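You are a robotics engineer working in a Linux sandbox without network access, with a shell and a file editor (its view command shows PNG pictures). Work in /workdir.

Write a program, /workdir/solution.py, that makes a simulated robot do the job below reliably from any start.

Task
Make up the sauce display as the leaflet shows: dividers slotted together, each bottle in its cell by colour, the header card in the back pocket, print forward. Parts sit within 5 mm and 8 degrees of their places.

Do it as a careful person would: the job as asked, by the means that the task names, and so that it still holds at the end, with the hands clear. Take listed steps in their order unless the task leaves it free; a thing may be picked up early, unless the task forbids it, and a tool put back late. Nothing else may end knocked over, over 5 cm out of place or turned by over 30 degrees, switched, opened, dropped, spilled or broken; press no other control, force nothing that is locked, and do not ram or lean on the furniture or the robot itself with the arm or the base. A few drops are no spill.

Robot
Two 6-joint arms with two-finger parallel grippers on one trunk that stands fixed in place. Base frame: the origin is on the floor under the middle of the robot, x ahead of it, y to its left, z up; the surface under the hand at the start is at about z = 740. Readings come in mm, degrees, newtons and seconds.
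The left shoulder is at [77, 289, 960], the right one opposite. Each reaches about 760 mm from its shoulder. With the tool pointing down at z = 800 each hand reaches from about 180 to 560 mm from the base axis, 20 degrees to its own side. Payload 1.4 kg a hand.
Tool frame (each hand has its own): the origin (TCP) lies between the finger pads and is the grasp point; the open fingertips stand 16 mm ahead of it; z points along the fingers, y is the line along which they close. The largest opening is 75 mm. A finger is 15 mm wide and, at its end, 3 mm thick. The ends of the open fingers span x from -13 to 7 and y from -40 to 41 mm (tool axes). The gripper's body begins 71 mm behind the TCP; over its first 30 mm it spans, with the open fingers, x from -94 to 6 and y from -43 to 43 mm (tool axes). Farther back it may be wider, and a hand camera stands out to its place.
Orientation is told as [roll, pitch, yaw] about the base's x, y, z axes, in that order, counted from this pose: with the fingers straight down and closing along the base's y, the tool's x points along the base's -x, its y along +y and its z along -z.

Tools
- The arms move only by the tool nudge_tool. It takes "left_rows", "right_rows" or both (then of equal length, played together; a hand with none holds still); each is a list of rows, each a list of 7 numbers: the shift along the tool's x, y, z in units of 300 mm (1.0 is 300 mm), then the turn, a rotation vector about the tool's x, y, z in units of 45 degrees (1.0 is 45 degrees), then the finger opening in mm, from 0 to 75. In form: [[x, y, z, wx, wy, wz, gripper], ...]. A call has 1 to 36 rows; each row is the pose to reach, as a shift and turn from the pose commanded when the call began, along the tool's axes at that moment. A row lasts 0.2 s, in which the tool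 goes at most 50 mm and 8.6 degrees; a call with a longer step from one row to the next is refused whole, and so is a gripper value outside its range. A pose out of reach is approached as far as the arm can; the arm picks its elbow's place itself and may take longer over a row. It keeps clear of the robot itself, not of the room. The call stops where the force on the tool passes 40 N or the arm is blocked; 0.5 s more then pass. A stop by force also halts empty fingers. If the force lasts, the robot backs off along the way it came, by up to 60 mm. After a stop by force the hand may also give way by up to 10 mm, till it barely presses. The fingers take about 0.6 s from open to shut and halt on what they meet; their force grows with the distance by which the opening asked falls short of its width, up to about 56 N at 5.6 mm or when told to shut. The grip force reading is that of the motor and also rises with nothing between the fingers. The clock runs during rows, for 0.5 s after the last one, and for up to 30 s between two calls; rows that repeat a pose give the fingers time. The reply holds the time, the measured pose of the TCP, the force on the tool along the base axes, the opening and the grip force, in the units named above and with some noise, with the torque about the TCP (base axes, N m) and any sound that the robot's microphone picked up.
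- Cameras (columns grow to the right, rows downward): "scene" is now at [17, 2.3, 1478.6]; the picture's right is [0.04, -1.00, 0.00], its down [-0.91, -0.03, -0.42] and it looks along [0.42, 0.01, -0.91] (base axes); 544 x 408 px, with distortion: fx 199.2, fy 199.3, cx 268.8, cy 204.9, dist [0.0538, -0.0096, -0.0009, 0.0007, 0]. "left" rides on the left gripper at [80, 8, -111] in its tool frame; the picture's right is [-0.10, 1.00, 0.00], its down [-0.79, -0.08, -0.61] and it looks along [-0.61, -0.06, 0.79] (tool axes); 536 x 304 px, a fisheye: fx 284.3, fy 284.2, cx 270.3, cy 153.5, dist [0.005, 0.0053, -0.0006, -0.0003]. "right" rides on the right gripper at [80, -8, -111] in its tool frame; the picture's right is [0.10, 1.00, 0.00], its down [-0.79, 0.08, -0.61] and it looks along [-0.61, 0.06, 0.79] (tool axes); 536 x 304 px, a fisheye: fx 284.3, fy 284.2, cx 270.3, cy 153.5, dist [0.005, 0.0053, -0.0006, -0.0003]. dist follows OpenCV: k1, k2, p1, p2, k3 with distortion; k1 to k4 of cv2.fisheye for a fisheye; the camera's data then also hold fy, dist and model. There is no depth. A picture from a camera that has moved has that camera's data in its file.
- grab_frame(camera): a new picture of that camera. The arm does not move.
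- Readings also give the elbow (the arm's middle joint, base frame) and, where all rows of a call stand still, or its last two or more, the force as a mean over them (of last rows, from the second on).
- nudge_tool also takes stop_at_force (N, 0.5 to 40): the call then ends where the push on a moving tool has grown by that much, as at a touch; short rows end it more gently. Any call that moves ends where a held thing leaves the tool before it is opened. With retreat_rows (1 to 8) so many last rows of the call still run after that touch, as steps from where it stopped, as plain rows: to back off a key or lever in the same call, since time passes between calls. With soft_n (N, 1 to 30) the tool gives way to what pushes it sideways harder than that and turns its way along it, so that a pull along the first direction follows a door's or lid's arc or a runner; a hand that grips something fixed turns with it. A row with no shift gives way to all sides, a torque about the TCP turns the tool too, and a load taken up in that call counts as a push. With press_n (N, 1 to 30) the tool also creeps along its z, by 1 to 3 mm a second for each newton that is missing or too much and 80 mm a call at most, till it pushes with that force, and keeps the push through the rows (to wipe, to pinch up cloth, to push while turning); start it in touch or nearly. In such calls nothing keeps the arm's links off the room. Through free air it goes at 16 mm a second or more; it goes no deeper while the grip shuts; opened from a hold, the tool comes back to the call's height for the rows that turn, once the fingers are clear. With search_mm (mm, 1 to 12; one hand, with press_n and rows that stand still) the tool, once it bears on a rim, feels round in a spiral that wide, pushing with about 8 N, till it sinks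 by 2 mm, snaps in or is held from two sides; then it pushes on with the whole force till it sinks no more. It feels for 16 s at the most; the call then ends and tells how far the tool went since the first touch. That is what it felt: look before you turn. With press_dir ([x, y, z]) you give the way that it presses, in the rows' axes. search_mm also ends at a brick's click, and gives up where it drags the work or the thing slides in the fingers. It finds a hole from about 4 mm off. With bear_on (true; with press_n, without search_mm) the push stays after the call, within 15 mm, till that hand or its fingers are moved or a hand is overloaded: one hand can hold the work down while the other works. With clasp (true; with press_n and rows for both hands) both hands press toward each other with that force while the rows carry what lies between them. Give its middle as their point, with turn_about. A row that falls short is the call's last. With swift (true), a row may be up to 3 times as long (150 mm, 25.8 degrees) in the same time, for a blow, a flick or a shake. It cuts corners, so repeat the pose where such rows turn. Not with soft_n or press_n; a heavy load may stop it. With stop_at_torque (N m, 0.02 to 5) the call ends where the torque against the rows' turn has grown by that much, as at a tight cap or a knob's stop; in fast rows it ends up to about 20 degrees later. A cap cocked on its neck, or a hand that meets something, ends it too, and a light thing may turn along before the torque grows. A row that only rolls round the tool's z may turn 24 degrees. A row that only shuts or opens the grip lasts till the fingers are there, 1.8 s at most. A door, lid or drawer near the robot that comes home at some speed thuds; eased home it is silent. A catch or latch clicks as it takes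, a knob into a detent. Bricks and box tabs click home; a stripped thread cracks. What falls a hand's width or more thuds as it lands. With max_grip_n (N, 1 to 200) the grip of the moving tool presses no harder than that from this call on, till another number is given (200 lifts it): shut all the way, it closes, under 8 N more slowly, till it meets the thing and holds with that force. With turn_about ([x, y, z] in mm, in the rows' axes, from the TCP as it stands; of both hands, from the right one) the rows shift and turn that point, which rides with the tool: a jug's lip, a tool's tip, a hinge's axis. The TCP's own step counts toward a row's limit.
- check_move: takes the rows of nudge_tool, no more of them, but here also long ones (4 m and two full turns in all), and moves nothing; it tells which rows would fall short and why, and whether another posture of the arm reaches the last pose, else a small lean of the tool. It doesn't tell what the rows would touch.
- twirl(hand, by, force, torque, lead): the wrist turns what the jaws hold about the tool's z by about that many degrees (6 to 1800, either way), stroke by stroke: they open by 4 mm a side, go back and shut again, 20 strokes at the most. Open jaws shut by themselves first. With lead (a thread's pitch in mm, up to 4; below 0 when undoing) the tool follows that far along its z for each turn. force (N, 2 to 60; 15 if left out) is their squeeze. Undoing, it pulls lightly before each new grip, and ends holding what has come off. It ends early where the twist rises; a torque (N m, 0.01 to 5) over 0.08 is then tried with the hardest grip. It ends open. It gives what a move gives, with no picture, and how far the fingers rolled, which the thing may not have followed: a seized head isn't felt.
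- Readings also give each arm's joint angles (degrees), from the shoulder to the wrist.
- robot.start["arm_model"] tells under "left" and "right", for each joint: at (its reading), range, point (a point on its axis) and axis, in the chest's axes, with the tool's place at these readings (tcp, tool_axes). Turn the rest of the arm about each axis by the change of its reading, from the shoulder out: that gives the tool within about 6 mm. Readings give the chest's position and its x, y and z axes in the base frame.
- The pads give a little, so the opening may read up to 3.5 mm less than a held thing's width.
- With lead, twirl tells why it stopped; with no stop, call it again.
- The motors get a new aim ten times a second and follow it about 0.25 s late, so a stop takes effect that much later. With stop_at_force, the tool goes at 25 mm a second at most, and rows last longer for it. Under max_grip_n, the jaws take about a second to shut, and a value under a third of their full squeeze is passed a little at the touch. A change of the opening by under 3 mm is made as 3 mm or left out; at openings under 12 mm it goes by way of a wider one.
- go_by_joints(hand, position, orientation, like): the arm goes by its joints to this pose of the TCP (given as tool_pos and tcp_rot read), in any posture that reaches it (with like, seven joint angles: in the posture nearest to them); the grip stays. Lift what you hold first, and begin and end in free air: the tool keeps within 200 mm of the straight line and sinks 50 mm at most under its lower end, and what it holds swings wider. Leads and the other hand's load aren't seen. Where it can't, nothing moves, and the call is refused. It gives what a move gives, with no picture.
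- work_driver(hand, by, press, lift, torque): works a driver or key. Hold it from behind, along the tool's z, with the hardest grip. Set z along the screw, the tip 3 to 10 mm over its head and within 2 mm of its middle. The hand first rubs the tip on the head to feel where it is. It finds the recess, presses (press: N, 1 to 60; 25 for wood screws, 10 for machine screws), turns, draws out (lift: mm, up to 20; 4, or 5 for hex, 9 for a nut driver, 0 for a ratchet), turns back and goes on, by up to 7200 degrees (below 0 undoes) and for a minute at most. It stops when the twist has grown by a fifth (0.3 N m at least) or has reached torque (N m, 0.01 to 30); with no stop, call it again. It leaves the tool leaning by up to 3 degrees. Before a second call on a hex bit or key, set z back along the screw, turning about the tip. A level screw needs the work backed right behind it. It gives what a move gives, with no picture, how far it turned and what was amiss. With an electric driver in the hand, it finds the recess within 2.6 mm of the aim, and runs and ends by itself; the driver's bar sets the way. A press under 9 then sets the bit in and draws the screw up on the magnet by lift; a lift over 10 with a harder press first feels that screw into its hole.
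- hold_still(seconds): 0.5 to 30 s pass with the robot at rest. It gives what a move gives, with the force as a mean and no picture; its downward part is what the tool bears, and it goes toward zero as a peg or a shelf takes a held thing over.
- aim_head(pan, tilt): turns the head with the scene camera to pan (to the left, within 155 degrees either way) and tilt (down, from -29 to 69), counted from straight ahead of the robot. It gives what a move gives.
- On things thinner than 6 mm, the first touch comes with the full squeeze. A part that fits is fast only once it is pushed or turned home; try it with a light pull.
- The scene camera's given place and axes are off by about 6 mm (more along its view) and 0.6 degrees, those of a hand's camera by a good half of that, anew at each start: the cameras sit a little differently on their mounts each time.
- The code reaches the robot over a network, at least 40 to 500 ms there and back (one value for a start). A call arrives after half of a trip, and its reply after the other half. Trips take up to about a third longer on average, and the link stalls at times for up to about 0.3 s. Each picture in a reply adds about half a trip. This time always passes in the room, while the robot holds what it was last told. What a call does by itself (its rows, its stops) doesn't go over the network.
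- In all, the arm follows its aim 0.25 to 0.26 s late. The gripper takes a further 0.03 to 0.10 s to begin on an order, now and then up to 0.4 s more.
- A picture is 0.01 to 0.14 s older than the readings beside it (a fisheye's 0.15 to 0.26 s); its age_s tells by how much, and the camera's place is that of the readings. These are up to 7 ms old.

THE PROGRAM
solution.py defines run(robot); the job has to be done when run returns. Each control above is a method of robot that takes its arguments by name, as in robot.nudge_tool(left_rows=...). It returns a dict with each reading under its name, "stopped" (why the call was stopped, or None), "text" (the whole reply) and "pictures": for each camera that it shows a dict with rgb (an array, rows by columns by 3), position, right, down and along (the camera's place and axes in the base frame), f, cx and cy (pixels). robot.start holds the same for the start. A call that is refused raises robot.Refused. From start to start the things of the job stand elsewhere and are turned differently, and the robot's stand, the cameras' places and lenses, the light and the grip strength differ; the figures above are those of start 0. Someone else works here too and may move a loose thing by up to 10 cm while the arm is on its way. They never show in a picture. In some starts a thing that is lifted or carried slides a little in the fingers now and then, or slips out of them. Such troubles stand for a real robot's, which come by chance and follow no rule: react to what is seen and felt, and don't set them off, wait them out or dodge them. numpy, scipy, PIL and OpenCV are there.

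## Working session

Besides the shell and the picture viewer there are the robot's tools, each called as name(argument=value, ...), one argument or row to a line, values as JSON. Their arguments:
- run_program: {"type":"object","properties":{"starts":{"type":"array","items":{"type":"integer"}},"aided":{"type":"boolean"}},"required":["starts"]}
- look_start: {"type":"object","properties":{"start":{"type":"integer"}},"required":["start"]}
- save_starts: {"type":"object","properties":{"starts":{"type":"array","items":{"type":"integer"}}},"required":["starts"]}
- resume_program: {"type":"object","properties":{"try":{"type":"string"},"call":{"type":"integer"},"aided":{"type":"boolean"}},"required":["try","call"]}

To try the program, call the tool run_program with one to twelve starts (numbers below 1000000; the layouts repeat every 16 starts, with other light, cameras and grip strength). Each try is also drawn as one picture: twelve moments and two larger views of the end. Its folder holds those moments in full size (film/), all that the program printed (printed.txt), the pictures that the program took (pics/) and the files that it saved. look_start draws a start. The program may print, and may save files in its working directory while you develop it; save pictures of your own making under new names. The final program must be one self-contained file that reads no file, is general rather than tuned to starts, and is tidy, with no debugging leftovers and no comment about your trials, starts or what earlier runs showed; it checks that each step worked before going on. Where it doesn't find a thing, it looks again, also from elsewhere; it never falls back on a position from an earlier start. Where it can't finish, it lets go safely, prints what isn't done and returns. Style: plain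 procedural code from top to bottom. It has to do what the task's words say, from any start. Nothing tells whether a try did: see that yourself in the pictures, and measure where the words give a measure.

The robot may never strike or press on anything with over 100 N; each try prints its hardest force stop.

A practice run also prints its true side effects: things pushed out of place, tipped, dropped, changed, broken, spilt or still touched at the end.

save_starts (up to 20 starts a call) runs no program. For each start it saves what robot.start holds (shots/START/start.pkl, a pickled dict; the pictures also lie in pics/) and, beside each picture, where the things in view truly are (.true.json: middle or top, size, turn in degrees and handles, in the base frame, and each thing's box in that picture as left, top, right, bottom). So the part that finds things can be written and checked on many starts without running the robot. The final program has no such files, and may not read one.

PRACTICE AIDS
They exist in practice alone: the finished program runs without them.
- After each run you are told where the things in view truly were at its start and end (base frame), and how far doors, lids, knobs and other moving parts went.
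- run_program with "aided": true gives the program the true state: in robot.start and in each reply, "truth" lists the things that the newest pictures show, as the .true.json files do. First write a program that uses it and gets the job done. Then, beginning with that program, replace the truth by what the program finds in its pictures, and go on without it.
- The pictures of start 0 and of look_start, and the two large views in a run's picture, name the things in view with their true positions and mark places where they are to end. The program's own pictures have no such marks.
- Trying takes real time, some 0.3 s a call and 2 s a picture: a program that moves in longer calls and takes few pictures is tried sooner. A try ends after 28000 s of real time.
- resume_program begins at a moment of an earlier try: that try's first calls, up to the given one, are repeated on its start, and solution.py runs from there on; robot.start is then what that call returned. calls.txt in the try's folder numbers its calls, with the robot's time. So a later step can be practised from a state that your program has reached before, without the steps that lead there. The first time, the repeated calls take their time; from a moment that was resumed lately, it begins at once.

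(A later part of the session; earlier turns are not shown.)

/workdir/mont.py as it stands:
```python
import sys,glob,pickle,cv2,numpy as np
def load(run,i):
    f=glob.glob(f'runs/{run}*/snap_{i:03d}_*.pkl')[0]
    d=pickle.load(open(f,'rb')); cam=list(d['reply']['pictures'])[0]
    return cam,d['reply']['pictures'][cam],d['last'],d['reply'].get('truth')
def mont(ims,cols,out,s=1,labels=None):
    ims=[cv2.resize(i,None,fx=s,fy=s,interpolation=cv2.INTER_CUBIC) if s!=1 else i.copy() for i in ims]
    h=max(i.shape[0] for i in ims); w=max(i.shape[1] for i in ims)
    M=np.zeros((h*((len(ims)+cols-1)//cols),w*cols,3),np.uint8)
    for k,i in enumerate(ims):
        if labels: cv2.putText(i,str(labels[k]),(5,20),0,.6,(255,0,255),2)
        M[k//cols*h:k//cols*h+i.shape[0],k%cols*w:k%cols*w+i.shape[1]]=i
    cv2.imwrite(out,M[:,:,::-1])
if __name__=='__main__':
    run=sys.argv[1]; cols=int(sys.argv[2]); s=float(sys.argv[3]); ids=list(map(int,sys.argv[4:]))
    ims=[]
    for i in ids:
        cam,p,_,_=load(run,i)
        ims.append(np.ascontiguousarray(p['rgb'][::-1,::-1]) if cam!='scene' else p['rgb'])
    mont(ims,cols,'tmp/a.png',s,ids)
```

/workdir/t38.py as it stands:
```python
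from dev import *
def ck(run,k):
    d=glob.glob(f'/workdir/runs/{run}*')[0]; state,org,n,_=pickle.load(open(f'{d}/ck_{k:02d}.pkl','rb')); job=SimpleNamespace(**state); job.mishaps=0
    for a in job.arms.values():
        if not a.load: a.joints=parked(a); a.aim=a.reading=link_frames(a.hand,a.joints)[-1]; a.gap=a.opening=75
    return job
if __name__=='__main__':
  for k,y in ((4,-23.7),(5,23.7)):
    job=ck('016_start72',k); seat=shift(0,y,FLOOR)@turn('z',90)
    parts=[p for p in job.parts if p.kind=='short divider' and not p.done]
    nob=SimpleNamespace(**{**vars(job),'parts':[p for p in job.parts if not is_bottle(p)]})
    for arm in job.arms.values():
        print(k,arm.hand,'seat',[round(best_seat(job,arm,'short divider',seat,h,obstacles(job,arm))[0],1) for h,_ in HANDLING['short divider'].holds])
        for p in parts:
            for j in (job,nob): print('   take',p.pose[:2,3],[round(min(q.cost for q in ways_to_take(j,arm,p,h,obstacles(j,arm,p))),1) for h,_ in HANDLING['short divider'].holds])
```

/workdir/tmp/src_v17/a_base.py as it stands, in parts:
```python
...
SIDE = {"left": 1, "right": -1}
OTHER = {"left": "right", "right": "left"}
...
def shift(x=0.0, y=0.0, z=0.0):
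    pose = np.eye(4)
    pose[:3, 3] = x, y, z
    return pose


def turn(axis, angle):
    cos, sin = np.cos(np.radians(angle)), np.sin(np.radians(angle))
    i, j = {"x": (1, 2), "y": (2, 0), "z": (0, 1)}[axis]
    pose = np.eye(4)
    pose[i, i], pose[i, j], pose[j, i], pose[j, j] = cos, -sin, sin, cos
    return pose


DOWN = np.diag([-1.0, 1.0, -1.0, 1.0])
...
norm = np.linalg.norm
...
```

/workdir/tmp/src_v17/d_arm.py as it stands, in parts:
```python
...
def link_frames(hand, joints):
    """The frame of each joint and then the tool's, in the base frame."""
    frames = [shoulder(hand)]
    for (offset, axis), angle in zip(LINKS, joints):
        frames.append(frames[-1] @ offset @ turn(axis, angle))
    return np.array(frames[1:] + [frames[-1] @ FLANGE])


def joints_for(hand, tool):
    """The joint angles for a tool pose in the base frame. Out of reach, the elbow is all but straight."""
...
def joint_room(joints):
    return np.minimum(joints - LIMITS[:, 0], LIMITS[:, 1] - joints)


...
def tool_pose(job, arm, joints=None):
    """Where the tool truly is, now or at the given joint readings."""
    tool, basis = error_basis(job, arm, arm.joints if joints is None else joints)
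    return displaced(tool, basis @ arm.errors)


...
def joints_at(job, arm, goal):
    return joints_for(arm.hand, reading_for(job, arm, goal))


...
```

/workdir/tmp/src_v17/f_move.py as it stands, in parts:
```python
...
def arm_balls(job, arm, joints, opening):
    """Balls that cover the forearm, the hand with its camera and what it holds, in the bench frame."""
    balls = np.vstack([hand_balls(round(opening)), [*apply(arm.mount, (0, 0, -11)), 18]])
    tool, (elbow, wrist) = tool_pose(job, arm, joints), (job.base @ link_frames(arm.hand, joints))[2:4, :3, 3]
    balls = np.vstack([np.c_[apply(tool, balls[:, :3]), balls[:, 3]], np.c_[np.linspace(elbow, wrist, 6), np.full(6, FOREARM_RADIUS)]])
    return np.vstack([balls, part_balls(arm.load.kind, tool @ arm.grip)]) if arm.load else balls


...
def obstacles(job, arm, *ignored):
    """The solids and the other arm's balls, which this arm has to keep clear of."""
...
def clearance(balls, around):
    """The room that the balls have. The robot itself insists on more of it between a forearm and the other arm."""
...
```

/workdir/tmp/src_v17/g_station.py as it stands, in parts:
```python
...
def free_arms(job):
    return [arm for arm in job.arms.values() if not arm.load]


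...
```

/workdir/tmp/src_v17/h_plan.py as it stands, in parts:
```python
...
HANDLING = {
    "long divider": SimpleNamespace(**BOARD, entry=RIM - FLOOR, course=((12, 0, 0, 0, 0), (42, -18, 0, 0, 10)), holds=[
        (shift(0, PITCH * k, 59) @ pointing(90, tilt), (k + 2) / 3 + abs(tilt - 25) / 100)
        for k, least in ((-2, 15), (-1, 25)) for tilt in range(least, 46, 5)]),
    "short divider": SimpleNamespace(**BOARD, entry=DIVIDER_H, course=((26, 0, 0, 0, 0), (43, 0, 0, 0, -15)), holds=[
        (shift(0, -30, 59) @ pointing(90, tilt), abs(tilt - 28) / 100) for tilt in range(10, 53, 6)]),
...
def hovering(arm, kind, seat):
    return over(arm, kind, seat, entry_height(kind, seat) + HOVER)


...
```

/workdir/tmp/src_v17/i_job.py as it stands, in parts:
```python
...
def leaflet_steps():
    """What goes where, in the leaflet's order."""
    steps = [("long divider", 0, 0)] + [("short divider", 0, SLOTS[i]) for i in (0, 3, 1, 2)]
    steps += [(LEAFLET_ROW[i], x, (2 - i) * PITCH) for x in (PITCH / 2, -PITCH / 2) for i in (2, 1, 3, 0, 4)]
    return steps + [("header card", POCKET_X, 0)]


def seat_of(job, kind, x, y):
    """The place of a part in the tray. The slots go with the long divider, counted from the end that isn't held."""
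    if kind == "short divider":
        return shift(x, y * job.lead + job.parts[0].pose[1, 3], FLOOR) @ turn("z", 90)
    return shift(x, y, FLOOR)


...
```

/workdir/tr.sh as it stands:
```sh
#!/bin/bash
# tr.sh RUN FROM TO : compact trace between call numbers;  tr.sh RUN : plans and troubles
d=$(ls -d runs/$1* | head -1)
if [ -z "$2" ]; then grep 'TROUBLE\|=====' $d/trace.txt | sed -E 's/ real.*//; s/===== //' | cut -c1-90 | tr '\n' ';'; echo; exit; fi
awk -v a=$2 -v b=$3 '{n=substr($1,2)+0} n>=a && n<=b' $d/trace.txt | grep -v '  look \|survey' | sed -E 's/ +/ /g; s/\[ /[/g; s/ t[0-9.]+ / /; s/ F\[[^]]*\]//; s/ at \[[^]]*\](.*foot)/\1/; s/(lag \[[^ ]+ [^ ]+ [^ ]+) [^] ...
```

```bash
cd /workdir; cat > t45.py <<'E'
from t38 import *
job=ck(sys.argv[1],int(sys.argv[2])); job.lead=getattr(job,'lead',1)
steps=leaflet_steps(); kind,x,y=steps[int(sys.argv[2])-1]; seat=seat_of(job,kind,x,y)
arm=free_arms(job)[0]; A=obstacles(job,arm); other=job.arms[OTHER[arm.hand]]
print('other',tool_pose(job,other)[:3,3],other.joints)
for h,_ in HANDLING[kind].holds:
  for angle in (0,180):
    t=seat@turn('z',angle); s=''
    for pose in (t,shift(z=45)@t,hovering(arm,kind,t)):
        q=joints_at(job,arm,pose@h); b=arm_balls(job,arm,q,18)
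        g=cdist(b[:,:3],A.balls[:,:3])-b[:,3:]-A.balls[:,3]; i,j=np.unravel_index(g.argmin(),g.shape)
        noarm=SimpleNamespace(**{**vars(A),'balls':A.balls+(0,0,9999,0)})
        s+=f' | room {joint_room(q).min():.0f}({joint_room(q).argmin()}) arms {g.min():.0f} r{b[i,3]:.0f}/{A.balls[j,3]:.0f} solids {clearance(b,noarm):.0f}'
    print(round(np.degrees(np.arccos(-h[2,2]))),angle,s)
E
python3 t45.py 019_start81 2 | head -20; python3 t45.py 016_start65 2 | head -8
```

```text
other [-1.24 93.39 68.63] [-14.96  46.81 -13.22  49.17 -11.75  77.17]
10 0  | room -29(5) arms 1 r1/1 solids -1 | room -29(5) arms 12 r1/1 solids 11 | room -43(5) arms 48 r1/1 solids 39
10 180  | room -9(2) arms 8 r1/1 solids 1 | room -9(2) arms 36 r1/1 solids 27 | room -9(2) arms 69 r1/1 solids 40
16 0  | room -31(5) arms 13 r1/1 solids -1 | room -31(5) arms 29 r1/1 solids 18 | room -45(5) arms 59 r1/1 solids 22
16 180  | room 9(2) arms 6 r1/1 solids 3 | room -9(2) arms 28 r1/1 solids 20 | room -9(2) arms 56 r20/55 solids 40
22 0  | room -32(5) arms 26 r1/1 solids -2 | room -32(5) arms 46 r1/1 solids 12 | room -46(5) arms 76 r1/1 solids 14
22 180  | room 26(2) arms 7 r1/1 solids 5 | room 19(2) arms 27 r1/1 solids 20 | room 14(2) arms 51 r20/55 solids 40
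28 0  | room -35(5) arms 37 r1/1 solids -7 | room -35(5) arms 59 r1/1 solids 3 | room -47(5) arms 94 r1/1 solids 7
28 180  | room 37(2) arms 9 r1/1 solids 7 | room 32(2) arms 27 r1/1 solids 21 | room 31(2) arms 52 r20/55 solids 40
34 0  | room -37(5) arms 42 r18/1 solids -13 | room -37(5) arms 61 r18/1 solids -8 | room -48(5) arms 79 r18/1 solids 9
34 180  | room 47(2) arms 10 r1/1 solids 8 | room 42(2) arms 28 r1/1 solids 20 | room 43(2) arms 55 r20/55 solids 40
40 0  | room -39(5) arms 30 r18/1 solids -25 | room -39(5) arms 46 r18/1 solids -7 | room -50(5) arms 61 r18/1 solids 14
40 180  | room 55(2) arms 10 r1/1 solids 8 | room 51(2) arms 27 r1/1 solids 20 | room 53(2) arms 60 r20/55 solids 40
46 0  | room -42(5) arms 23 r18/1 solids -18 | room -42(5) arms 34 r18/1 solids -0 | room -51(5) arms 46 r18/1 solids -2
46 180  | room 59(4) arms 11 r1/1 solids 8 | room 58(2) arms 27 r1/1 solids 19 | room 62(2) arms 66 r20/55 solids 40
52 0  | room -45(5) arms 23 r18/1 solids -16 | room -45(5) arms 30 r18/1 solids -7 | room -53(5) arms 37 r18/1 solids -8
52 180  | room 55(4) arms 11 r1/1 solids 8 | room 55(4) arms 27 r1/1 solids 20 | room 68(4) arms 71 r1/1 solids 40
other [ 0.72 92.51 67.15] [-14.93  47.46 -14.2   49.53 -11.7   76.43]
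10 0  | room -29(5) arms 5 r1/1 solids -1 | room -29(5) arms 16 r1/1 solids 15 | room -43(5) arms 51 r1/1 solids 34
10 180  | room -9(2) arms 12 r1/1 solids 1 | room -9(2) arms 41 r1/1 solids 30 | room -9(2) arms 73 r1/1 solids 40
16 0  | room -30(5) arms 17 r1/1 solids -1 | room -30(5) arms 33 r1/1 solids 18 | room -44(5) arms 63 r1/1 solids 22
16 180  | room 8(2) arms 9 r1/1 solids 6 | room -9(2) arms 31 r1/1 solids 22 | room -9(2) arms 62 r20/55 solids 40
22 0  | room -32(5) arms 30 r1/1 solids -2 | room -32(5) arms 50 r1/1 solids 12 | room -46(5) arms 80 r1/1 solids 13
22 180  | room 25(2) arms 11 r1/1 solids 8 | room 18(2) arms 30 r1/1 solids 22 | room 13(2) arms 56 r20/55 solids 40
28 0  | room -34(5) arms 41 r1/1 solids -8 | room -34(5) arms 63 r1/1 solids 3 | room -47(5) arms 93 r55/55 solids 6
```

```bash
cd /workdir; python3 - <<'E'
from dev import *
import re
ok=[];bad=[]
for d in sorted(glob.glob('runs/0*')):
    try: L,_=pickle.load(open(d+'/log.pkl','rb'))
    except Exception: continue
    for n,name,k,r in L:
        if name!='nudge_tool': continue
        for h in SIDE:
            if h+'_rows' not in k: continue
            ro,pi,ya=r[h+'_tcp_rot']; P=shift(*r[h+'_tool_pos'])@turn('z',ya)@turn('y',pi)@turn('x',ro)@DOWN
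            q=joints_for(h,P); F=link_frames(h,q); seg=np.vstack([np.linspace(F[1,:3,3],F[2,:3,3],8),np.linspace(F[2,:3,3],F[3,:3,3],8),np.linspace(F[3,:3,3],F[4,:3,3],3)])
            i=norm(seg[:,:2],axis=1).argmin()
            e=(round(norm(seg[i,:2])),d[5:],n,h,i,seg[i].round(),F[2,:3,3].round(),q.round())
            if 'out of reach' in r['text']: bad.append(e+(re.search(r'\(row.*',r['text'])[0][:110] if '(row' in r['text'] else r['text'][-200:],))
            else: ok.append(e)
ok.sort(key=lambda e:e[0])
for e in ok[:14]: print(*e)
print()
for e in bad: print(*e)
E
```

```text
Traceback (most recent call last):
  File "<stdin>", line 7, in <module>
ValueError: not enough values to unpack (expected 4, got 1)
```

```bash
cd /workdir; cat > t46.py <<'E'
from dev import *
import re
ok=[];bad=[]
for d in sorted(glob.glob('runs/0*')):
    try: L,_=pickle.load(open(d+'/log.pkl','rb')); L=[(n,name,k,r) for n,name,k,r in L]
    except Exception: continue
    for n,name,k,r in L:
        if name!='nudge_tool': continue
        for h in SIDE:
            if h+'_rows' not in k: continue
            ro,pi,ya=r[h+'_tcp_rot']; P=shift(*r[h+'_tool_pos'])@turn('z',ya)@turn('y',pi)@turn('x',ro)@DOWN
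            q=joints_for(h,P); F=link_frames(h,q); seg=np.vstack([np.linspace(F[1,:3,3],F[2,:3,3],8),np.linspace(F[2,:3,3],F[3,:3,3],8),np.linspace(F[3,:3,3],F[4,:3,3],3)])
            i=norm(seg[:,:2],axis=1).argmin()
            e=(round(norm(seg[i,:2])),d[5:],n,h,i,seg[i].round(),F[2,:3,3].round(),q.round())
            if 'out of reach' in r['text']: bad.append(e+(re.search(r'\(row.*',r['text'])[0][:110] if '(row' in r['text'] else r['text'][-200:],))
            else: ok.append(e)
ok.sort(key=lambda e:e[0])
for e in ok[:14]: print(*e)
print()
for e in bad: print(*e)
E
python3 t46.py | cut -c1-240
```

```text
150 019_start90 232 right 10 [ 145.  -38. 1125.] [ 124. -103. 1146.] [ 72.  45. -14.  41. -44.  67.]
150 019_start90 233 right 11 [ 140.  -52. 1165.] [ 108. -152. 1187.] [ 72.  31.  -5.  46. -44.  67.]
151 019_start90 187 right 11 [ 142.  -51. 1161.] [ 109. -151. 1186.] [ 72.  31.  -4.  44. -45.  66.]
151 019_start90 226 right 11 [ 143.  -50. 1162.] [ 110. -150. 1185.] [ 72.  32.  -5.  45. -44.  66.]
152 019_start90 149 right 11 [ 143.  -51. 1161.] [ 110. -151. 1185.] [ 72.  31.  -4.  44. -44.  66.]
152 019_start90 155 right 10 [ 147.  -38. 1125.] [ 125. -104. 1146.] [ 72.  45. -14.  40. -44.  66.]
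152 019_start90 156 right 11 [ 143.  -52. 1164.] [ 109. -153. 1187.] [ 72.  31.  -5.  46. -44.  66.]
152 019_start90 193 right 10 [ 146.  -40. 1126.] [ 125. -105. 1148.] [ 72.  45. -13.  39. -45.  66.]
152 019_start90 194 right 11 [ 141.  -56. 1166.] [ 108. -156. 1189.] [ 72.  30.  -4.  45. -44.  66.]
153 019_start90 110 right 11 [ 144.  -52. 1162.] [ 110. -152. 1186.] [ 71.  31.  -4.  44. -43.  66.]
153 019_start90 116 right 10 [ 147.  -41. 1127.] [ 125. -106. 1149.] [ 71.  44. -13.  40. -43.  66.]
153 019_start90 117 right 11 [ 142.  -57. 1167.] [ 108. -157. 1189.] [ 71.  30.  -4.  46. -43.  66.]
162 019_start90 264 right 10 [ 155.  -47. 1126.] [ 132. -110. 1150.] [ 69.  44. -10.  39. -38.  65.]
162 019_start90 267 right 11 [ 148.  -64. 1165.] [ 112. -163. 1192.] [ 69.  29.  -1.  45. -38.  65.]

307 013_start18 82 right 0 [  80. -296.  960.] [ 318. -248. 1064.] [ 11.  67. -64.  29.  73. -29.] (row 3: the arm is stretched; short by 4.0 mm and 4.0 degrees)
307 013_start18 90 right 0 [  80. -296.  960.] [ 322. -248. 1052.] [ 11.  70. -69.  32.  73. -30.] (row 1: the arm is stretched; short by 3.0 mm and 2.0 degrees)
308 013_start18 95 left 0 [ 80. 298. 960.] [ 202.  283. 1194.] [ -7.  28. -58.  88.  -2.   4.] (row 1: joint 4 at its end (1 is at the shoulder); short by 5.0 mm and 0.0 degrees)
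308 013_start18 100 left 0 [ 80. 298. 960.] [ 201.  283. 1194.] [ -7.  28. -57.  87.  -2.   4.] (row 1: joint 4 at its end (1 is at the shoulder); short by 4.0 mm and 0.0 degrees)
307 013_start18 104 right 0 [  80. -296.  960.] [ 324. -247. 1046.] [ 11.  71. -72.  35.  73. -31.] (row 2: the arm is stretched; short by 5.0 mm and 2.0 degrees)
307 013_start18 117 right 0 [  80. -296.  960.] [ 323. -247. 1050.] [ 11.  70. -72.  34.  74. -30.] (row 6: the arm is stretched; short by 5.0 mm and 0.0 degrees)
308 013_start22 52 left 0 [ 80. 298. 960.] [ 330.  268. 1038.] [ -7.  73. -72.  10. -70.  15.] (row 5: the arm is stretched; short by 5.0 mm and 0.0 degrees)
308 013_start22 57 left 0 [ 80. 298. 960.] [ 330.  268. 1040.] [ -7.  72. -72.  11. -70.  15.] (row 2: the arm is stretched; short by 12.0 mm and 0.0 degrees)
308 013_start22 62 left 0 [ 80. 298. 960.] [ 330.  268. 1040.] [ -7.  72. -72.  12. -70.  14.] (row 2: the arm is stretched; short by 13.0 mm and 0.0 degrees)
308 013_start22 67 left 0 [ 80. 298. 960.] [ 329.  268. 1043.] [ -7.  72. -72.  12. -70.  15.] (row 2: the arm is stretched; short by 12.0 mm and 0.0 degrees)
308 013_start22 72 left 0 [ 80. 298. 960.] [ 328.  268. 1045.] [ -7.  71. -72.  12. -70.  14.] (row 2: the arm is stretched; short by 13.0 mm and 0.0 degrees)
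302 013_start24 54 right 1 [ 112. -280.  972.] [ 314. -205. 1042.] [ 20.  72. -72.  29.  64. -21.] (row 1: the arm is stretched; short by 4.0 mm and 0.0 degrees)
302 013_start24 61 right 1 [ 112. -281.  973.] [ 312. -206. 1049.] [ 21.  70. -72.  30.  65. -20.] (row 2: the arm is stretched; short by 8.0 mm and 0.0 degrees)
313 013_start24 66 left 0 [ 80. 303. 960.] [ 219.  320. 1183.] [  7.  32. -56.  88. -11.  19.] (row 1: joint 4 at its end (1 is at the shoulder); short by 5.0 mm and 0.0 degrees)
313 013_start24 71 left 0 [ 80. 303. 960.] [ 218.  320. 1184.] [  7.  32. -56.  88. -11.  19.] (row 2: joint 4 at its end (1 is at the shoulder); short by 14.0 mm and 0.0 degrees)
313 013_start24 76 left 0 [ 80. 303. 960.] [ 219.  320. 1184.] [  7.  32. -56.  88. -11.  19.] (row 1: joint 4 at its end (1 is at the shoulder); short by 4.0 mm and 0.0 degrees)
307 013_start30 53 left 0 [ 80. 296. 960.] [ 334.  246. 1009.] [-11.  79. -68.   7. -66.  20.] (row 2: the arm is stretched; short by 4.0 mm and 3.0 degrees)
307 013_start30 57 left 0 [ 80. 296. 960.] [ 334.  247. 1012.] [-11.  79. -67.   7. -66.  20.] (row 2: the arm is stretched; short by 8.0 mm and 0.0 degrees)
307 013_start30 61 left 0 [ 80. 296. 960.] [ 334.  247. 1012.] [-11.  79. -67.   8. -65.  22.] (row 2: the arm is stretched; short by 11.0 mm and 0.0 degrees)
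198 015_start48 85 left 11 [ 172.   98. 1175.] [ 121.  190. 1202.] [-61.  24.   4.  47.  23. -57.] (row 4: the arm would meet the other arm; short by 26.0 mm and 0.0 degrees)
198 015_start48 89 left 11 [ 172.   98. 1175.] [ 121.  190. 1202.] [-61.  24.   4.  47.  23. -57.] (row 1: the arm would meet the other arm; short by 13.0 mm and 0.0 degrees)
198 015_start48 93 left 11 [ 171.   98. 1175.] [ 121.  190. 1202.] [-61.  24.   5.  47.  23. -57.] (row 1: the arm would meet the other arm; short by 14.0 mm and 0.0 degrees)
198 015_start48 97 left 11 [ 171.   98. 1175.] [ 121.  190. 1202.] [-61.  24.   5.  47.  23. -57.] (row 1: the arm would meet the other arm; short by 14.0 mm and 0.0 degrees)
197 015_start48 101 left 11 [ 171.   98. 1175.] [ 121.  190. 1202.] [-61.  24.   4.  47.  23. -57.] (row 1: the arm would meet the other arm; short by 13.0 mm and 0.0 degrees)
197 015_start48 105 left 11 [ 171.   98. 1175.] [ 121.  190. 1202.] [-61.  24.   4.  47.  23. -57.] (row 1: the arm would meet the other arm; short by 14.0 mm and 0.0 degrees)
197 015_start48 106 left 11 [ 171.   98. 1175.] [ 121.  190. 1202.] [-61.  24.   4.  47.  23. -57.] (row 1: the arm would meet the other arm; short by 14.0 mm and 0.0 degrees)
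205 015_start49 80 right 9 [ 179. -100. 1154.] [ 161. -131. 1156.] [ 59.  42. -25.  57. -22.  55.] (row 13: the arm would meet the other arm; short by 11.0 mm and 0.0 degrees)
214 015_start49 144 right 9 [ 177. -121. 1174.] [ 157. -151. 1171.] [ 57.  37. -27.  65. -22.  52.] (row 12: the arm would meet the other arm; short by 13.0 mm and 0.0 degrees)
214 015_start49 148 right 9 [ 177. -121. 1174.] [ 157. -151. 1171.] [ 57.  37. -27.  65. -22.  52.] (row 1: the arm would meet the other arm; short by 10.0 mm and 0.0 degrees)
214 015_start49 152 right 9 [ 177. -121. 1174.] [ 157. -151. 1171.] [ 57.  37. -27.  65. -22.  52.] (row 1: the arm would meet the other arm; short by 11.0 mm and 0.0 degrees)
214 015_start49 156 right 9 [ 177. -121. 1174.] [ 157. -151. 1171.] [ 57.  37. -27.  65. -22.  52.] (row 1: the arm would meet the other arm; short by 11.0 mm and 0.0 degrees)
214 015_start49 160 right 9 [ 177. -121. 1174.] [ 157. -151. 1171.] [ 57.  37. -27.  65. -22.  52.] (row 1: the arm would meet the other arm; short by 11.0 mm and 0.0 degrees)
214 015_start49 161 right 9 [ 177. -121. 1174.] [ 157. -151. 1171.] [ 57.  37. -27.  65. -22.  52.] (row 1: the arm would meet the other arm; short by 11.0 mm and 0.0 degrees)
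209 015_start56 107 right 7 [ 181. -104. 1119.] [ 181. -104. 1119.] [ 58.  53. -41.  61. -28.  57.] (row 11: the arm would meet the other arm; short by 7.0 mm and 0.0 degrees)
208 015_start56 145 right 7 [ 183.  -99. 1112.] [ 183.  -99. 1112.] [ 59.  55. -44.  63. -28.  57.] (row 11: the arm would meet the other arm; short by 6.0 mm and 0.0 degrees)
230 015_start62 79 left 9 [ 188.  131. 1167.] [ 167.  160. 1173.] [-53.  36. -13.  40.  30. -45.] (row 13: the arm would meet the other arm; short by 5.0 mm and 0.0 degrees)
229 015_start62 112 left 9 [ 188.  131. 1167.] [ 166.  160. 1173.] [-53.  36. -12.  40.  30. -45.] (row 12: the arm would meet the other arm; short by 4.0 mm and 0.0 degrees)
299 016_start68 502 right 12 [ 117. -275. 1124.] [  14. -320. 1214.] [ 24. -16.  68.   6. -34.  43.] (row 2: the arm would meet the robot's body; short by 4.0 mm and 0.0 degrees)
153 019_start90 111 right 10 [ 147.  -41. 1127.] [ 125. -106. 1149.] [ 71.  44. -13.  40. -43.  66.] (row 4: the arm would meet the robot's body; short by 13.0 mm and 0.0 degrees)
152 019_start90 150 right 10 [ 147.  -38. 1125.] [ 125. -103. 1146.] [ 72.  45. -14.  40. -44.  66.] (row 4: the arm would meet the robot's body; short by 12.0 mm and 0.0 degrees)
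152 019_start90 188 right 10 [ 146.  -40. 1126.] [ 125. -105. 1148.] [ 72.  45. -13.  39. -45.  66.] (row 4: the arm would meet the robot's body; short by 14.0 mm and 0.0 degrees)
150 019_start90 227 right 10 [ 145.  -38. 1125.] [ 124. -103. 1147.] [ 72.  45. -14.  40. -44.  66.] (row 4: the arm would meet the robot's body; short by 12.0 mm and 0.0 degrees)
```

```bash
cd /workdir; grep 'plan \|survey\|TROUBLE\|=====' runs/019_start88/trace.txt | awk '{n=substr($1,2)+0} n>=260 && n<=505' | sed -E 's/ +/ /g; s/hold \[[^]]*\]//' | cut -c1-200; python3 t44.py 019_start88 4 | head -9
```

```text
[267] ===== ck 4 short divider real 684s
[271] survey r[-135. -206.] r[ -82. -421.] r[-59. 253.] r[ 6. 206.] g[-152. 357.] g[-62. 175.] y[111. 345.] g[ -17. -193.] g[ 65. -405.] y[-155. -302.]
[271] plan red right cost 0.08  tilt 25 angle 45 skew 0 part [-134.7 -206.2 -0. ] seat [ -40. -300. 0.]
[300] survey r[ -82. -421.] r[-59. 253.] r[ -40. -301.] r[ 6. 206.] g[-152. 357.] g[-62. 175.] g[ -17. -193.] g[ 65. -405.] y[111. 345.] y[-155. -302.]
[300] plan green right cost 0.13  tilt 25 angle 30 skew 0 part [ -17.1 -193.3 -0. ] seat [-140. -200. 0.]
[330] survey r[ -81. -421.] r[-59. 253.] r[ -40. -301.] r[ 5. 206.] g[-153. 357.] g[-62. 175.] y[111. 345.] y[-155. -302.] g[ 65. -405.] g[-141. -198.]
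[330] plan green right cost 0.12  tilt 25 angle 45 skew 0 part [-140.9 -197.9 -0. ] seat [ -60. -220. 0.]
[359] survey r[ -82. -421.] r[-59. 253.] r[ -40. -301.] r[ 6. 206.] g[-153. 357.] g[-62. 175.] y[111. 345.] g[ 65. -405.] y[-155. -302.] g[ -59. -220.]
[359] plan green right cost 0.16  tilt 25 angle 75 skew 0 part [ -58.7 -219.7 -0. ] seat [-160. -200. 0.]
[390] survey r[ -82. -421.] r[-59. 253.] r[ -40. -301.] r[ 6. 206.] g[-153. 357.] g[-62. 175.] y[111. 345.] y[-155. -302.] g[ 65. -405.] g[-162. -200.]
[390] plan green right cost 0.11  tilt 25 angle 45 skew 0 part [-161.6 -199.7 -0. ] seat [ -80. -220. 0.]
[422] survey r[ -81. -421.] r[-59. 253.] r[ -40. -301.] r[ 5. 206.] g[-153. 357.] g[ -82. -222.] g[-62. 175.] y[111. 345.] g[ 65. -405.] y[-155. -302.]
[422] plan green right cost 0.19  tilt 25 angle 15 skew 0 part [ -81.6 -221.7 -0. ] seat [-160. -200. 0.]
[449] TROUBLE the part is not within reach
[457] survey r[ -81. -421.] r[-59. 253.] r[ -40. -301.] r[ 5. 206.] g[-153. 357.] g[-62. 175.] y[112. 345.] g[-164. -201.] y[-155. -302.] g[ 65. -405.]
[457] plan short divider right cost 2.96  tilt 46 angle 180 skew 0 part [ 95. -195. 6.] seat [ 0. -23. 9.5]
[501] ===== ck 5 short divider real 1204s
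[505] survey r[ -82. -420.] r[-59. 253.] r[ 6. 206.] g[-153. 357.] g[-62. 175.] r[ -40. -301.] g[-164. -200.] y[-155. -302.] g[ 65. -405.] y[112. 345.]
[505] plan short divider left cost 1.85  tilt 22 angle 180 skew 0 part [ 95. 250. 6.] seat [ 0. 24.4 9.5]
short divider [  0.   -22.97   9.5 ]
[('h', array([125.,   0.])), ('s', array([  95., -195.])), ('s', array([ 95., 250.])), ('r', array([-135., -206.])), ('r', array([ -82., -421.])), ('r', array([-59., 253.])), ('r', array([  6., 206.])), ('g', array([-153.,  357.])), ('g', array([-62., 175.])), ('y', array([112., 345.])), ('g', array([  65., -405.])), ('y', array([-155., -302.])), ('g', array([ -17., -193.]))]
50 left seat [1.6, 1.1, 0.8, 0.7, 0.8, 0.7, 0.8, 0.8]
   take [ 95. 250.] [inf, inf, 1.0, inf, inf, inf, inf, inf]
   take [ 95. 250.] [inf, inf, 0.3, 0.2, 0.1, 0.1, 0.1, 0.1]
50 right seat [inf, inf, inf, inf, inf, inf, 1.2, 1.0]
   take [  95. -195.] [inf, inf, inf, inf, 1.0, inf, inf, inf]
   take [  95. -195.] [inf, inf, inf, inf, 0.3, 0.2, 0.1, 0.1]
25 left seat [1.6, 1.1, 0.8, 0.7, 0.8, 0.7, 0.8, 0.8]
```

```bash
cd /workdir; W=170 ./tr.sh 019_start88 80 222 | grep -v 'take\|watch' | awk '/-- lower/{c++} c>=1' | head -90
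```

```text
[82] -- lower
[84] part red R126/0.84 L0/0.00 foot [-81.2 -415.9 38.9] up [-0.2 -0.3] yaw 90 e [0.5 0.8 -0.1] tilt 1 yaw 99.0
[85] R n3 lag [4.3 -0.5 3.8] gap 24.1 foot [-83. -420.4 30. ]
[86] R n4 lag [2.8 -0.6 2.3] gap 24.1 foot [-77.9 -420.1 22.6]
[88] part red R126/0.85 L0/0.00 foot [-77.7 -420.1 22.4] up [-0.4 0.1] yaw 90 e [0.9 1. -0.6] tilt 1 yaw 98.0
[89] R n4 lag [3.2 0.2 0.5] gap 24.1 foot [-80.1 -421.1 15.2]
[90] R n4 lag [3.1 0.1 1.1] gap 24.1 foot [-79.9 -420.1 5.6]
[91] R n3 lag [3.3 -0. 0.9] gap 24.1 foot [-80.5 -420. 0.2]
[91] -- let_go
[92] R n2 at [-79. -419.8 105.2] lag [3.3 -0.2 1.] gap 40.2 
[93] R n6 at [-81.2 -420.1 145.9] lag [1.8 -0. 4.5] gap 40.2 
[95] part red R128/0.91 L0/0.00 foot [-81.3 -420.3 -0. ] up [0.3 0.1] yaw 90 e [0.1 0.8 -0. ] tilt 0 yaw 98.0
[95] plan  right cost 2.07 hold [0. -30. 59.] tilt 34 angle 180 skew 0 part [95. -250. 6.] seat [0. -71.8 9.5]
[96] R n9 at [-16.4 -271.9 185.5] lag [1.5 1.1 0.3] gap 30.1 
[97] R n5 at [29.5 -251.4 116.5] lag [1.7 1.3 -1.9] gap 30.1 
[98] part  R78/0.92 foot [94.5 -250.2 6. ] up [0. 0.3] yaw 180 e [-0.5 -0.1 -0. ] tilt 0 yaw 0.0
[99] R n4 at [43.9 -248.6 93.3] lag [3.1 0.1 -2.3] gap 30.1 
[100] part  R86/0.91 foot [94.2 -250.7 6. ] up [0. 0.7] yaw 180 e [-0.8 -0.3 -0. ] tilt 0 yaw 0.0
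[101] R n4 at [57.3 -248.3 76.9] lag [2.2 -1.6 -2.8] gap 30.1 
[102] R n3 at [61.8 -250.7 69.8] lag [1.3 -0.9 -2.7] gap 30.1 
[103] R n3 at [63.9 -249.8 64.8] lag [1.6 -1.1 -2.5] gap 30.1 
[104] R n2 at [66. -249.9 64.1] lag [-0.5 -1. -1.8] gap 2.4 
[105] R n6 at [64. -249.1 95.1] lag [2.1 -1. 5.9] gap 2.4 
[107] part  R35/0.77 L0/0.00 foot [91.6 -250.4 36.5] up [0.6 0.9] yaw 0 e [-1.1 0.2 0.5] tilt 1 yaw 0.0
[107] -- set_in
[107] -- show_load
[108] R n7 lag [-1.3 -0.3 3.] gap 2.4 foot [46.8 -269.5 154.3]
[109] R n12 lag [-2.1 -0.5 1.5] gap 2.4 foot [-159.3 -82.1 156.4]
[110] R n7 lag [1.4 -0. -3.3] gap 2.4 foot [-136.3 -39.8 40.7]
[112] part  R28/0.82 L38/0.87 foot [-136.6 -39.7 38.9] up [0.5 -0.2] yaw -0 e [-0.3 0.2 -0.1] tilt 1 yaw 0.0
[113] R n7 lag [-0.5 1.3 4.2] gap 2.4 foot [-162.3 -83.6 155.8]
[114] R n7 lag [2.2 0.3 -1.2] gap 2.4 foot [-38.7 -106.3 176.2]
[115] R n5 lag [3.2 0.3 -1.6] gap 2.4 foot [-2.5 -72.6 105.9]
[115] -- lower
[117] part  NO R13/0.77 L0/0.00 foot [-3.7 -70.9 106. ] up [-0.2 0.1] yaw 15 e [0.2 0.2 0. ] tilt 0 yaw 15.0
[118] R n3 lag [2.8 -0.3 -1.6] gap 2.4 foot [0.5 -71.1 100.6]
[119] R n3 lag [1.3 -1.1 -1.4] gap 2.4 foot [1.5 -71. 94.9]
[120] R n3 lag [1.2 -0.9 1.8] gap 2.4 foot [0.1 -72.3 85.9]
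[122] part  NO R7/0.43 L0/0.00 R7/0.43 L0/0.00 R7/0.43 L0/0.00 R6/0.33 L0/0.00 R6/0.17 L0/0.00 R6/0.33 L0/0.00 foot [0.1 -72.1 85.9] up [0.2 0.1] yaw 15 e [0.3 -0.1 -0.1]
[123] R n3 lag [0.8 -1.4 -0.8] gap 2.4 foot [0.4 -71.3 83. ]
[124] R n3 lag [0.5 -1.2 1.5] gap 2.4 foot [0.3 -72.1 75.2]
[125] R n3 lag [1. -0.5 2.1] gap 2.4 foot [-0.5 -72.6 69.1]
[126] R n3 lag [0.7 -0.7 -2.8] gap 2.4 foot [0.5 -71.4 68.7]
[127] R n3 lag [0.2 -1.3 -5.7] gap 2.4 foot [1.2 -70.7 66.3]
[128] R n3 lag [0.4 -1.9 -6.] gap 2.4 foot [1.1 -70. 61.5]
[129] R n3 lag [-0.9 -0.6 -1.8] gap 2.4 foot [1.3 -73.4 51.7]
[130] R n3 lag [-0.2 -1.5 -0.7] gap 2.4 foot [0.6 -72.6 51.3]
[131] R n4 lag [-0.1 0.9 -2.1] gap 2.4 foot [0.6 -75.2 47.1]
[132] R n3 lag [-0. 0.9 -3.3] gap 2.4 foot [0.5 -75.3 42.7]
[133] R n4 lag [-0.2 -0.7 -10.2] gap 2.4 foot [1. -73.6 42.5]
[134] R n10 lag [-0.7 0.2 0.2] gap 2.4 foot [0.7 -74.7 117.6]
[134] -- show_load
[135] R n5 lag [0.8 2.5 13.2] gap 2.4 foot [-37.3 -113.5 174.4]
[136] R n7 lag [-0. -0.3 1.4] gap 2.4 foot [-161.6 -82.5 156.6]
[137] R n7 lag [1.6 -0.5 -1.6] gap 2.4 foot [-136.6 -39.6 39.1]
[139] part  R27/0.85 L37/0.89 foot [-137.9 -39.1 38.4] up [0.3 0.1] yaw 0 e [0.3 -0. -0.6] tilt 0 yaw 0.0
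[140] R n7 lag [-0.6 -0.3 4.7] gap 2.4 foot [-163.3 -81.8 154.6]
[141] R n7 lag [2.6 1. -1.6] gap 2.4 foot [-39. -107.5 176.4]
[142] R n5 lag [3.5 0.8 -1.6] gap 2.4 foot [-2.8 -73.7 105.5]
[142] -- lower
[144] part  NO R11/0.91 L0/0.00 foot [-3.9 -72.4 105.6] up [-0.1 0.3] yaw 15 e [-1. -0.2 -0.4] tilt 0 yaw 15.0
[145] R n3 lag [3. 0.3 -1.3] gap 2.4 foot [0.5 -71.4 99.7]
[146] R n3 lag [1.3 -0.3 0.8] gap 2.4 foot [1.8 -71. 92.2]
[147] R n3 lag [0.4 -0.1 0.9] gap 2.4 foot [0.9 -71.8 86.6]
[149] part  NO R7/0.57 L0/0.00 R7/0.57 L0/0.00 R8/0.62 L0/0.00 R5/0.40 L0/0.00 R7/0.29 L0/0.00 R6/0.50 L0/0.00 foot [0.8 -71.7 86.3] up [-0. -0.1] yaw 15 e [-0.2 0.2 -0.7
[150] R n3 lag [0. -0.1 0.5] gap 2.4 foot [0.6 -72.1 81.4]
[151] R n3 lag [-0.2 0.1 -0.7] gap 2.4 foot [0.4 -72. 77.2]
[152] R n3 lag [0.6 1. -0.6] gap 2.4 foot [-0.7 -72.9 71.6]
[153] R n3 lag [-0.4 0.1 -4.9] gap 2.4 foot [1.2 -70.6 70.7]
[154] R n3 lag [-0.8 -0.9 -6.3] gap 2.4 foot [1.7 -69.5 66.9]
[155] R n3 lag [-0.9 -1.7 -4.7] gap 2.4 foot [0.1 -70.6 59.9]
[156] R n3 lag [-0.3 -2.4 -6.6] gap 2.4 foot [-0.7 -71. 56.2]
[157] R n3 lag [0.3 -2.6 -5.7] gap 2.4 foot [-0.9 -71.6 51.4]
[158] R n4 lag [0. 0.1 -2.6] gap 2.4 foot [-0.3 -75. 42.7]
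[159] R n5 lag [-0.8 -1.1 -9.3] gap 2.4 foot [0.5 -73.7 42.1]
[160] R n10 lag [-0.9 -0.8 -1.5] gap 2.4 foot [-0.2 -74.1 118.9]
[160] -- show_load
[161] R n6 lag [0.6 2.5 10.9] gap 2.4 foot [-37.6 -112.6 178.5]
[162] R n7 lag [-0.1 -0.1 1.7] gap 2.4 foot [-161.7 -82.5 156.3]
[163] R n7 lag [1.8 -1.1 -2.] gap 2.4 foot [-137. -38.7 39.3]
[165] part  R28/0.79 L38/0.84 foot [-136.7 -39.5 38.7] up [0.3 -0. ] yaw 0 e [-0.5 0.5 -0.3] tilt 0 yaw 0.0
[166] R n9 lag [2. -1.7 5.] gap 2.4 foot [-39.6 -103.5 169.5]
[167] R n5 lag [2.7 1. -2.2] gap 2.4 foot [-3.1 -72.3 106.1]
[167] -- lower
[169] part  NO R11/0.91 L0/0.00 foot [-4.3 -70.9 106.3] up [0.2 0.1] yaw 15 e [-0.2 0.1 -0.7] tilt 0 yaw 15.0
[170] R n4 lag [2.3 -0.8 -2.7] gap 2.4 foot [2.5 -71.3 101.3]
[171] R n3 lag [0.5 -1.3 -1.9] gap 2.4 foot [3.9 -72.4 95.2]
[172] R n3 lag [1.7 -0.2 3.3] gap 2.4 foot [0.6 -74.6 84.3]
[174] part  NO R10/0.90 L0/0.00 foot [0.9 -74.6 84.2] up [0.2 0.3] yaw 15 e [-1. 0.5 -0.8] tilt 0 yaw 15.0
[175] R n3 lag [0.7 -0.5 -0.1] gap 2.4 foot [2.9 -72.6 85.6]
```

```bash
cd /workdir; cat > t47.py <<'E'
import glob,re,sys,numpy as np
rows=[]
for pre in sys.argv[1:]:
  for d in sorted(glob.glob(f'runs/{pre}*')):
    seat=None; cur=None; ck=0
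    for l in open(d+'/trace.txt'):
        m=re.search(r'===== ck (\d+)',l)
        if m: ck=int(m[1])
        if '] plan ' in l:
            seat=np.array(re.search(r'seat \[([^]]*)\]',l)[1].split(),float) if 'short' in l else None
        if '-- ' in l:
            if cur and len(cur)>3 and abs(cur[0][0])<20: rows.append((d[5:],ck,np.array(cur),'let_go' in l))
            cur=[] if '-- lower' in l and seat is not None else None
        m=re.search(r' n(\d+) at .* foot \[([^]]*)\]',l)
        if m and cur is not None and (not cur or np.array(m[2].split(),float)[2]-seat[2]<cur[-1][2]+15): cur.append(np.array(m[2].split(),float)-seat)
np.set_printoptions(precision=1,suppress=True,linewidth=200)
ys=[]
for name,ck,c,ok in rows:
    i=np.flatnonzero(c[:,2]>32)[-1] if (c[:,2]>32).any() else 0
    j=np.flatnonzero(c[:,2]>46)[-1] if (c[:,2]>46).any() else 0
    ys.append((c[j,1],c[i,1]))
    if not ok or abs(c[i,1])>2.3: print(name,ck,'OK ' if ok else 'BAD',' '.join('%.0f:%.1f,%.1f'%(p[2],p[0],p[1]) for p in c if 20<p[2]<66))
print(len(rows),np.std(ys,0))
E
python3 t47.py 016 019 | cut -c1-220
```

```text
016_start70 5 OK  60:-0.2,-1.2 54:0.4,1.1 47:-0.5,-0.1 42:0.9,1.0 35:0.2,2.5 27:1.7,1.1
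019_start88 2 BAD 66:0.3,-0.3 60:-0.5,-0.8 59:0.5,0.4 57:1.2,1.1 52:1.1,1.8 42:1.3,-1.6 42:0.6,-0.8 38:0.6,-3.4 33:0.5,-3.5 33:1.0,-1.8
019_start88 2 BAD 62:-0.7,-1.1 61:1.2,1.2 57:1.7,2.3 50:0.1,1.2 47:-0.7,0.8 42:-0.9,0.2 33:-0.3,-3.2 33:0.5,-1.9
019_start88 2 BAD 63:2.8,0.7 59:1.9,0.5 56:1.9,0.8
019_start89 4 BAD 58:-2.6,0.6 58:1.1,-1.4 53:1.5,-1.6 52:1.7,-1.5
019_start90 2 BAD 65:-0.0,-0.8 59:-0.6,-1.1 54:0.6,-0.2 49:1.0,-0.5 44:-0.4,0.1 42:-0.1,0.8 36:-0.8,0.8 30:0.0,1.3 29:0.5,0.9 28:0.6,0.8
96 [0.7 1. ]
```

```bash
cd /workdir; W=190 ./tr.sh 019_start94 785 850 | grep -v 'n[234] at' | head -70
```

```text
[785] L n3 lag [0.8 0.2 -4.9] gap 2.3 foot [49.2 -4.5 96.3]
[786] L n3 lag [0.9 -0.4 -7.] gap 2.3 foot [49. -4.4 93. ]
[787] L n3 lag [0.8 -0.7 -6.] gap 2.3 foot [48.9 -4.5 86.3]
[789] part  R120/0.88 L39/0.92 foot [48.9 -3.9 86.1] up [0.2 3.8] yaw 90 e [2.2 2.3 -2.6] tilt 4 yaw -90.0
[790] L n3 lag [0. -0.6 -5.3] gap 2.3 foot [49.5 -4.6 79.7]
[791] L n3 lag [-0.1 -0.6 -3.7] gap 2.3 foot [49.2 -6. 73.1]
[792] L n3 lag [-0.8 -0.1 0.8] gap 2.3 foot [49.5 -4.9 68.1]
[793] L n3 lag [0.4 0.5 -5.1] gap 2.3 foot [54.8 -5.7 77.5]
[794] L n3 lag [0.6 0.4 -4.3] gap 2.3 foot [51.8 -5.6 71.6]
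[795] L n3 lag [1.3 0.2 -4.6] gap 2.3 foot [52.9 -5.5 71.2]
[796] L n3 lag [0.8 -0. -3.9] gap 2.3 foot [54.5 -3.8 64.4]
[797] L n3 lag [1. -0.1 -4.] gap 2.3 foot [52.9 -5. 60.6]
[798] L n3 lag [0.1 2.8 -6.] gap 2.3 foot [54.5 -1. 60.9]
[799] L n3 lag [0.3 2.6 -6.5] gap 2.3 foot [54.4 -0.8 58.4]
[800] L n3 lag [-0.7 1.6 -3.] gap 2.3 foot [54.3 4.3 48.9]
[801] L n3 lag [-1.2 0.9 -6.8] gap 2.3 foot [53.7 5. 46.8]
[802] L n3 lag [-1.2 1. -8.] gap 2.3 foot [53.8 4.8 42.2]
[803] L n4 lag [-0.4 -0.1 -1.7] gap 2.3 foot [52.6 4. 27. ]
[804] L n3 lag [-0.2 -1.3 1.7] gap 2.3 foot [51.8 4.1 20.1]
[805] L n3 lag [-0.2 -1.4 -3.6] gap 2.3 foot [51.8 4.2 19.8]
[806] L n3 lag [-0.3 -1.6 -4.9] gap 2.3 foot [51.7 4.3 15.5]
[807] L n3 lag [-0.4 -1.1 -5.1] gap 2.3 foot [51.9 3.8 10.2]
[809] part  R124/0.61 L43/0.98 foot [52. 3.1 11.2] up [0.1 0.1] yaw 90 e [1. 1.4 -2.3] tilt 0 yaw -90.0
[809] -- let_go
[811] L n7 at [51.6 83.3 210.2] lag [0.4 -0.3 3.2] gap 24.5 
[813] part  R133/0.58 L61/0.85 foot [52.7 4.3 10.1] up [0.9 -0.7] yaw 90 e [1.2 2.2 0.6] tilt 1 yaw -90.0
[813] TROUBLE the part does not stand in its place
[816] TRUTH l[0,1,44]y-91 s[1,71,44]y-1 s[0,24,44]y3 s[0,-23,44]y0 s[-1,-70,44]y-2 h[53,1,102]y-90 r[-23,95,66] r[26,94,66] g[25,49,66] g[-21,46,66] y[-25,0,66] y[25,0,66] g[22,-49,66] g[-24
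[816] -- look_round
[817] L n5 at [52.2 84.3 276.6] lag [-0.3 -1.3 3.6] gap 75.1 
[818] L n21 at [-24.8 166.9 252. ] lag [-0.1 -1.1 -1.9] gap 75.1 
[819] L n5 at [8.1 155.6 197.2] lag [-0.3 1.1 -8.7] gap 75.1 
[820] part  L127/0.76 foot [52.4 2.1 9.8] up [0.9 -0.5] yaw 90 e [0.9 0.3 0.3] tilt 1 yaw -90.0
[821] L n29 at [-366.1 582.9 284.3] lag [-1.7 -1.9 -2.3] gap 75.1 
[822] R n21 at [-361.2 -479.7 279.1] lag [-1.3 0.8 0.8] gap 75.1 
[823] plan  left cost 2.97 hold [0. 80. 157.] tilt 89 angle 0 skew 8 part [52.4 2.1 9.8] seat [51.2 0. 9.5]
[823] -- watch
[824] R n21 at [-33. -196.8 299. ] lag [1.1 2.1 -0.] gap 75.1 
[824] -- take
[824] aid cost 1.37 tilt 72 skew 12
[825] L n30 at [48. 142.3 174.3] lag [-0.1 -2.1 -5.3] gap 25.2 
[826] part  L94/0.59 L94/0.60 L93/0.30 L94/0.03 L76/0.16 L73/0.10 foot [51.9 0.9 9.8] up [0.9 -0.5] yaw 90 e [0.4 -0.9 0.3] tilt 1 yaw -90.0
[828] part  L99/0.64 L99/0.66 L90/0.47 L98/0.09 L68/0.19 L63/0.02 foot [51.4 1.4 9.8] up [1.3 -0.5] yaw 90 e [0.4 -0.4 0.3] tilt 1 yaw -90.0
[832] R n18 at [45.5 -134.4 186.4] lag [0.1 -1.7 -2.2] gap 23.9 
[833] part  R45/0.64 R45/0.67 R41/0.10 R40/0.35 R44/0.25 R29/0.10 foot [51.5 2.6 9.8] up [1.1 -0.5] yaw 90 e [0.3 0.8 0.3] tilt 1 yaw -90.0
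[835] part  R56/0.57 R56/0.62 R46/0.22 R44/0.39 R43/0.21 R26/0.42 foot [51. 4.6 9.9] up [1.1 -0.5] yaw 90 e [-0.2 2.9 0.3] tilt 1 yaw -90.0
[841] L n10 at [47.2 79.4 247.7] lag [3.5 -1.1 4.5] gap 3.4 
[841] R n10 at [48.3 -74.5 247.8] lag [3.1 -0.2 5.5] gap 11.0 
[841] -- hand_over
[842] L n3 lag [1.2 -7. -6.3] gap 5.6 foot [62.2 10.2 102.6]
[843] L n4 lag [-1.6 -7. -8.4] gap 4.9 foot [69.4 7.4 100.3]
[844] L n4 lag [-5.6 -6.1 -6.1] gap 3.8 foot [74.9 5.4 90.4]
[845] L n2 lag [-4.5 -5.9 -5.4] gap 2.9 foot [73.5 4.6 90. ]
[847] R n6 at [57.8 -156.9 271.4] lag [0.9 -1.8 -1.2] gap 50.0 
[847] -- watch
[848] R n17 at [-31.3 -195.3 296.7] lag [-0.5 0.6 2.3] gap 75.1 
[850] part  R162/0.97 L41/0.98 foot [64.2 -2.5 87.7] up [0.8 0.7] yaw 90 e [1.4 0.7 -1.8] tilt 1 yaw -90.0
[850] -- set_in
```

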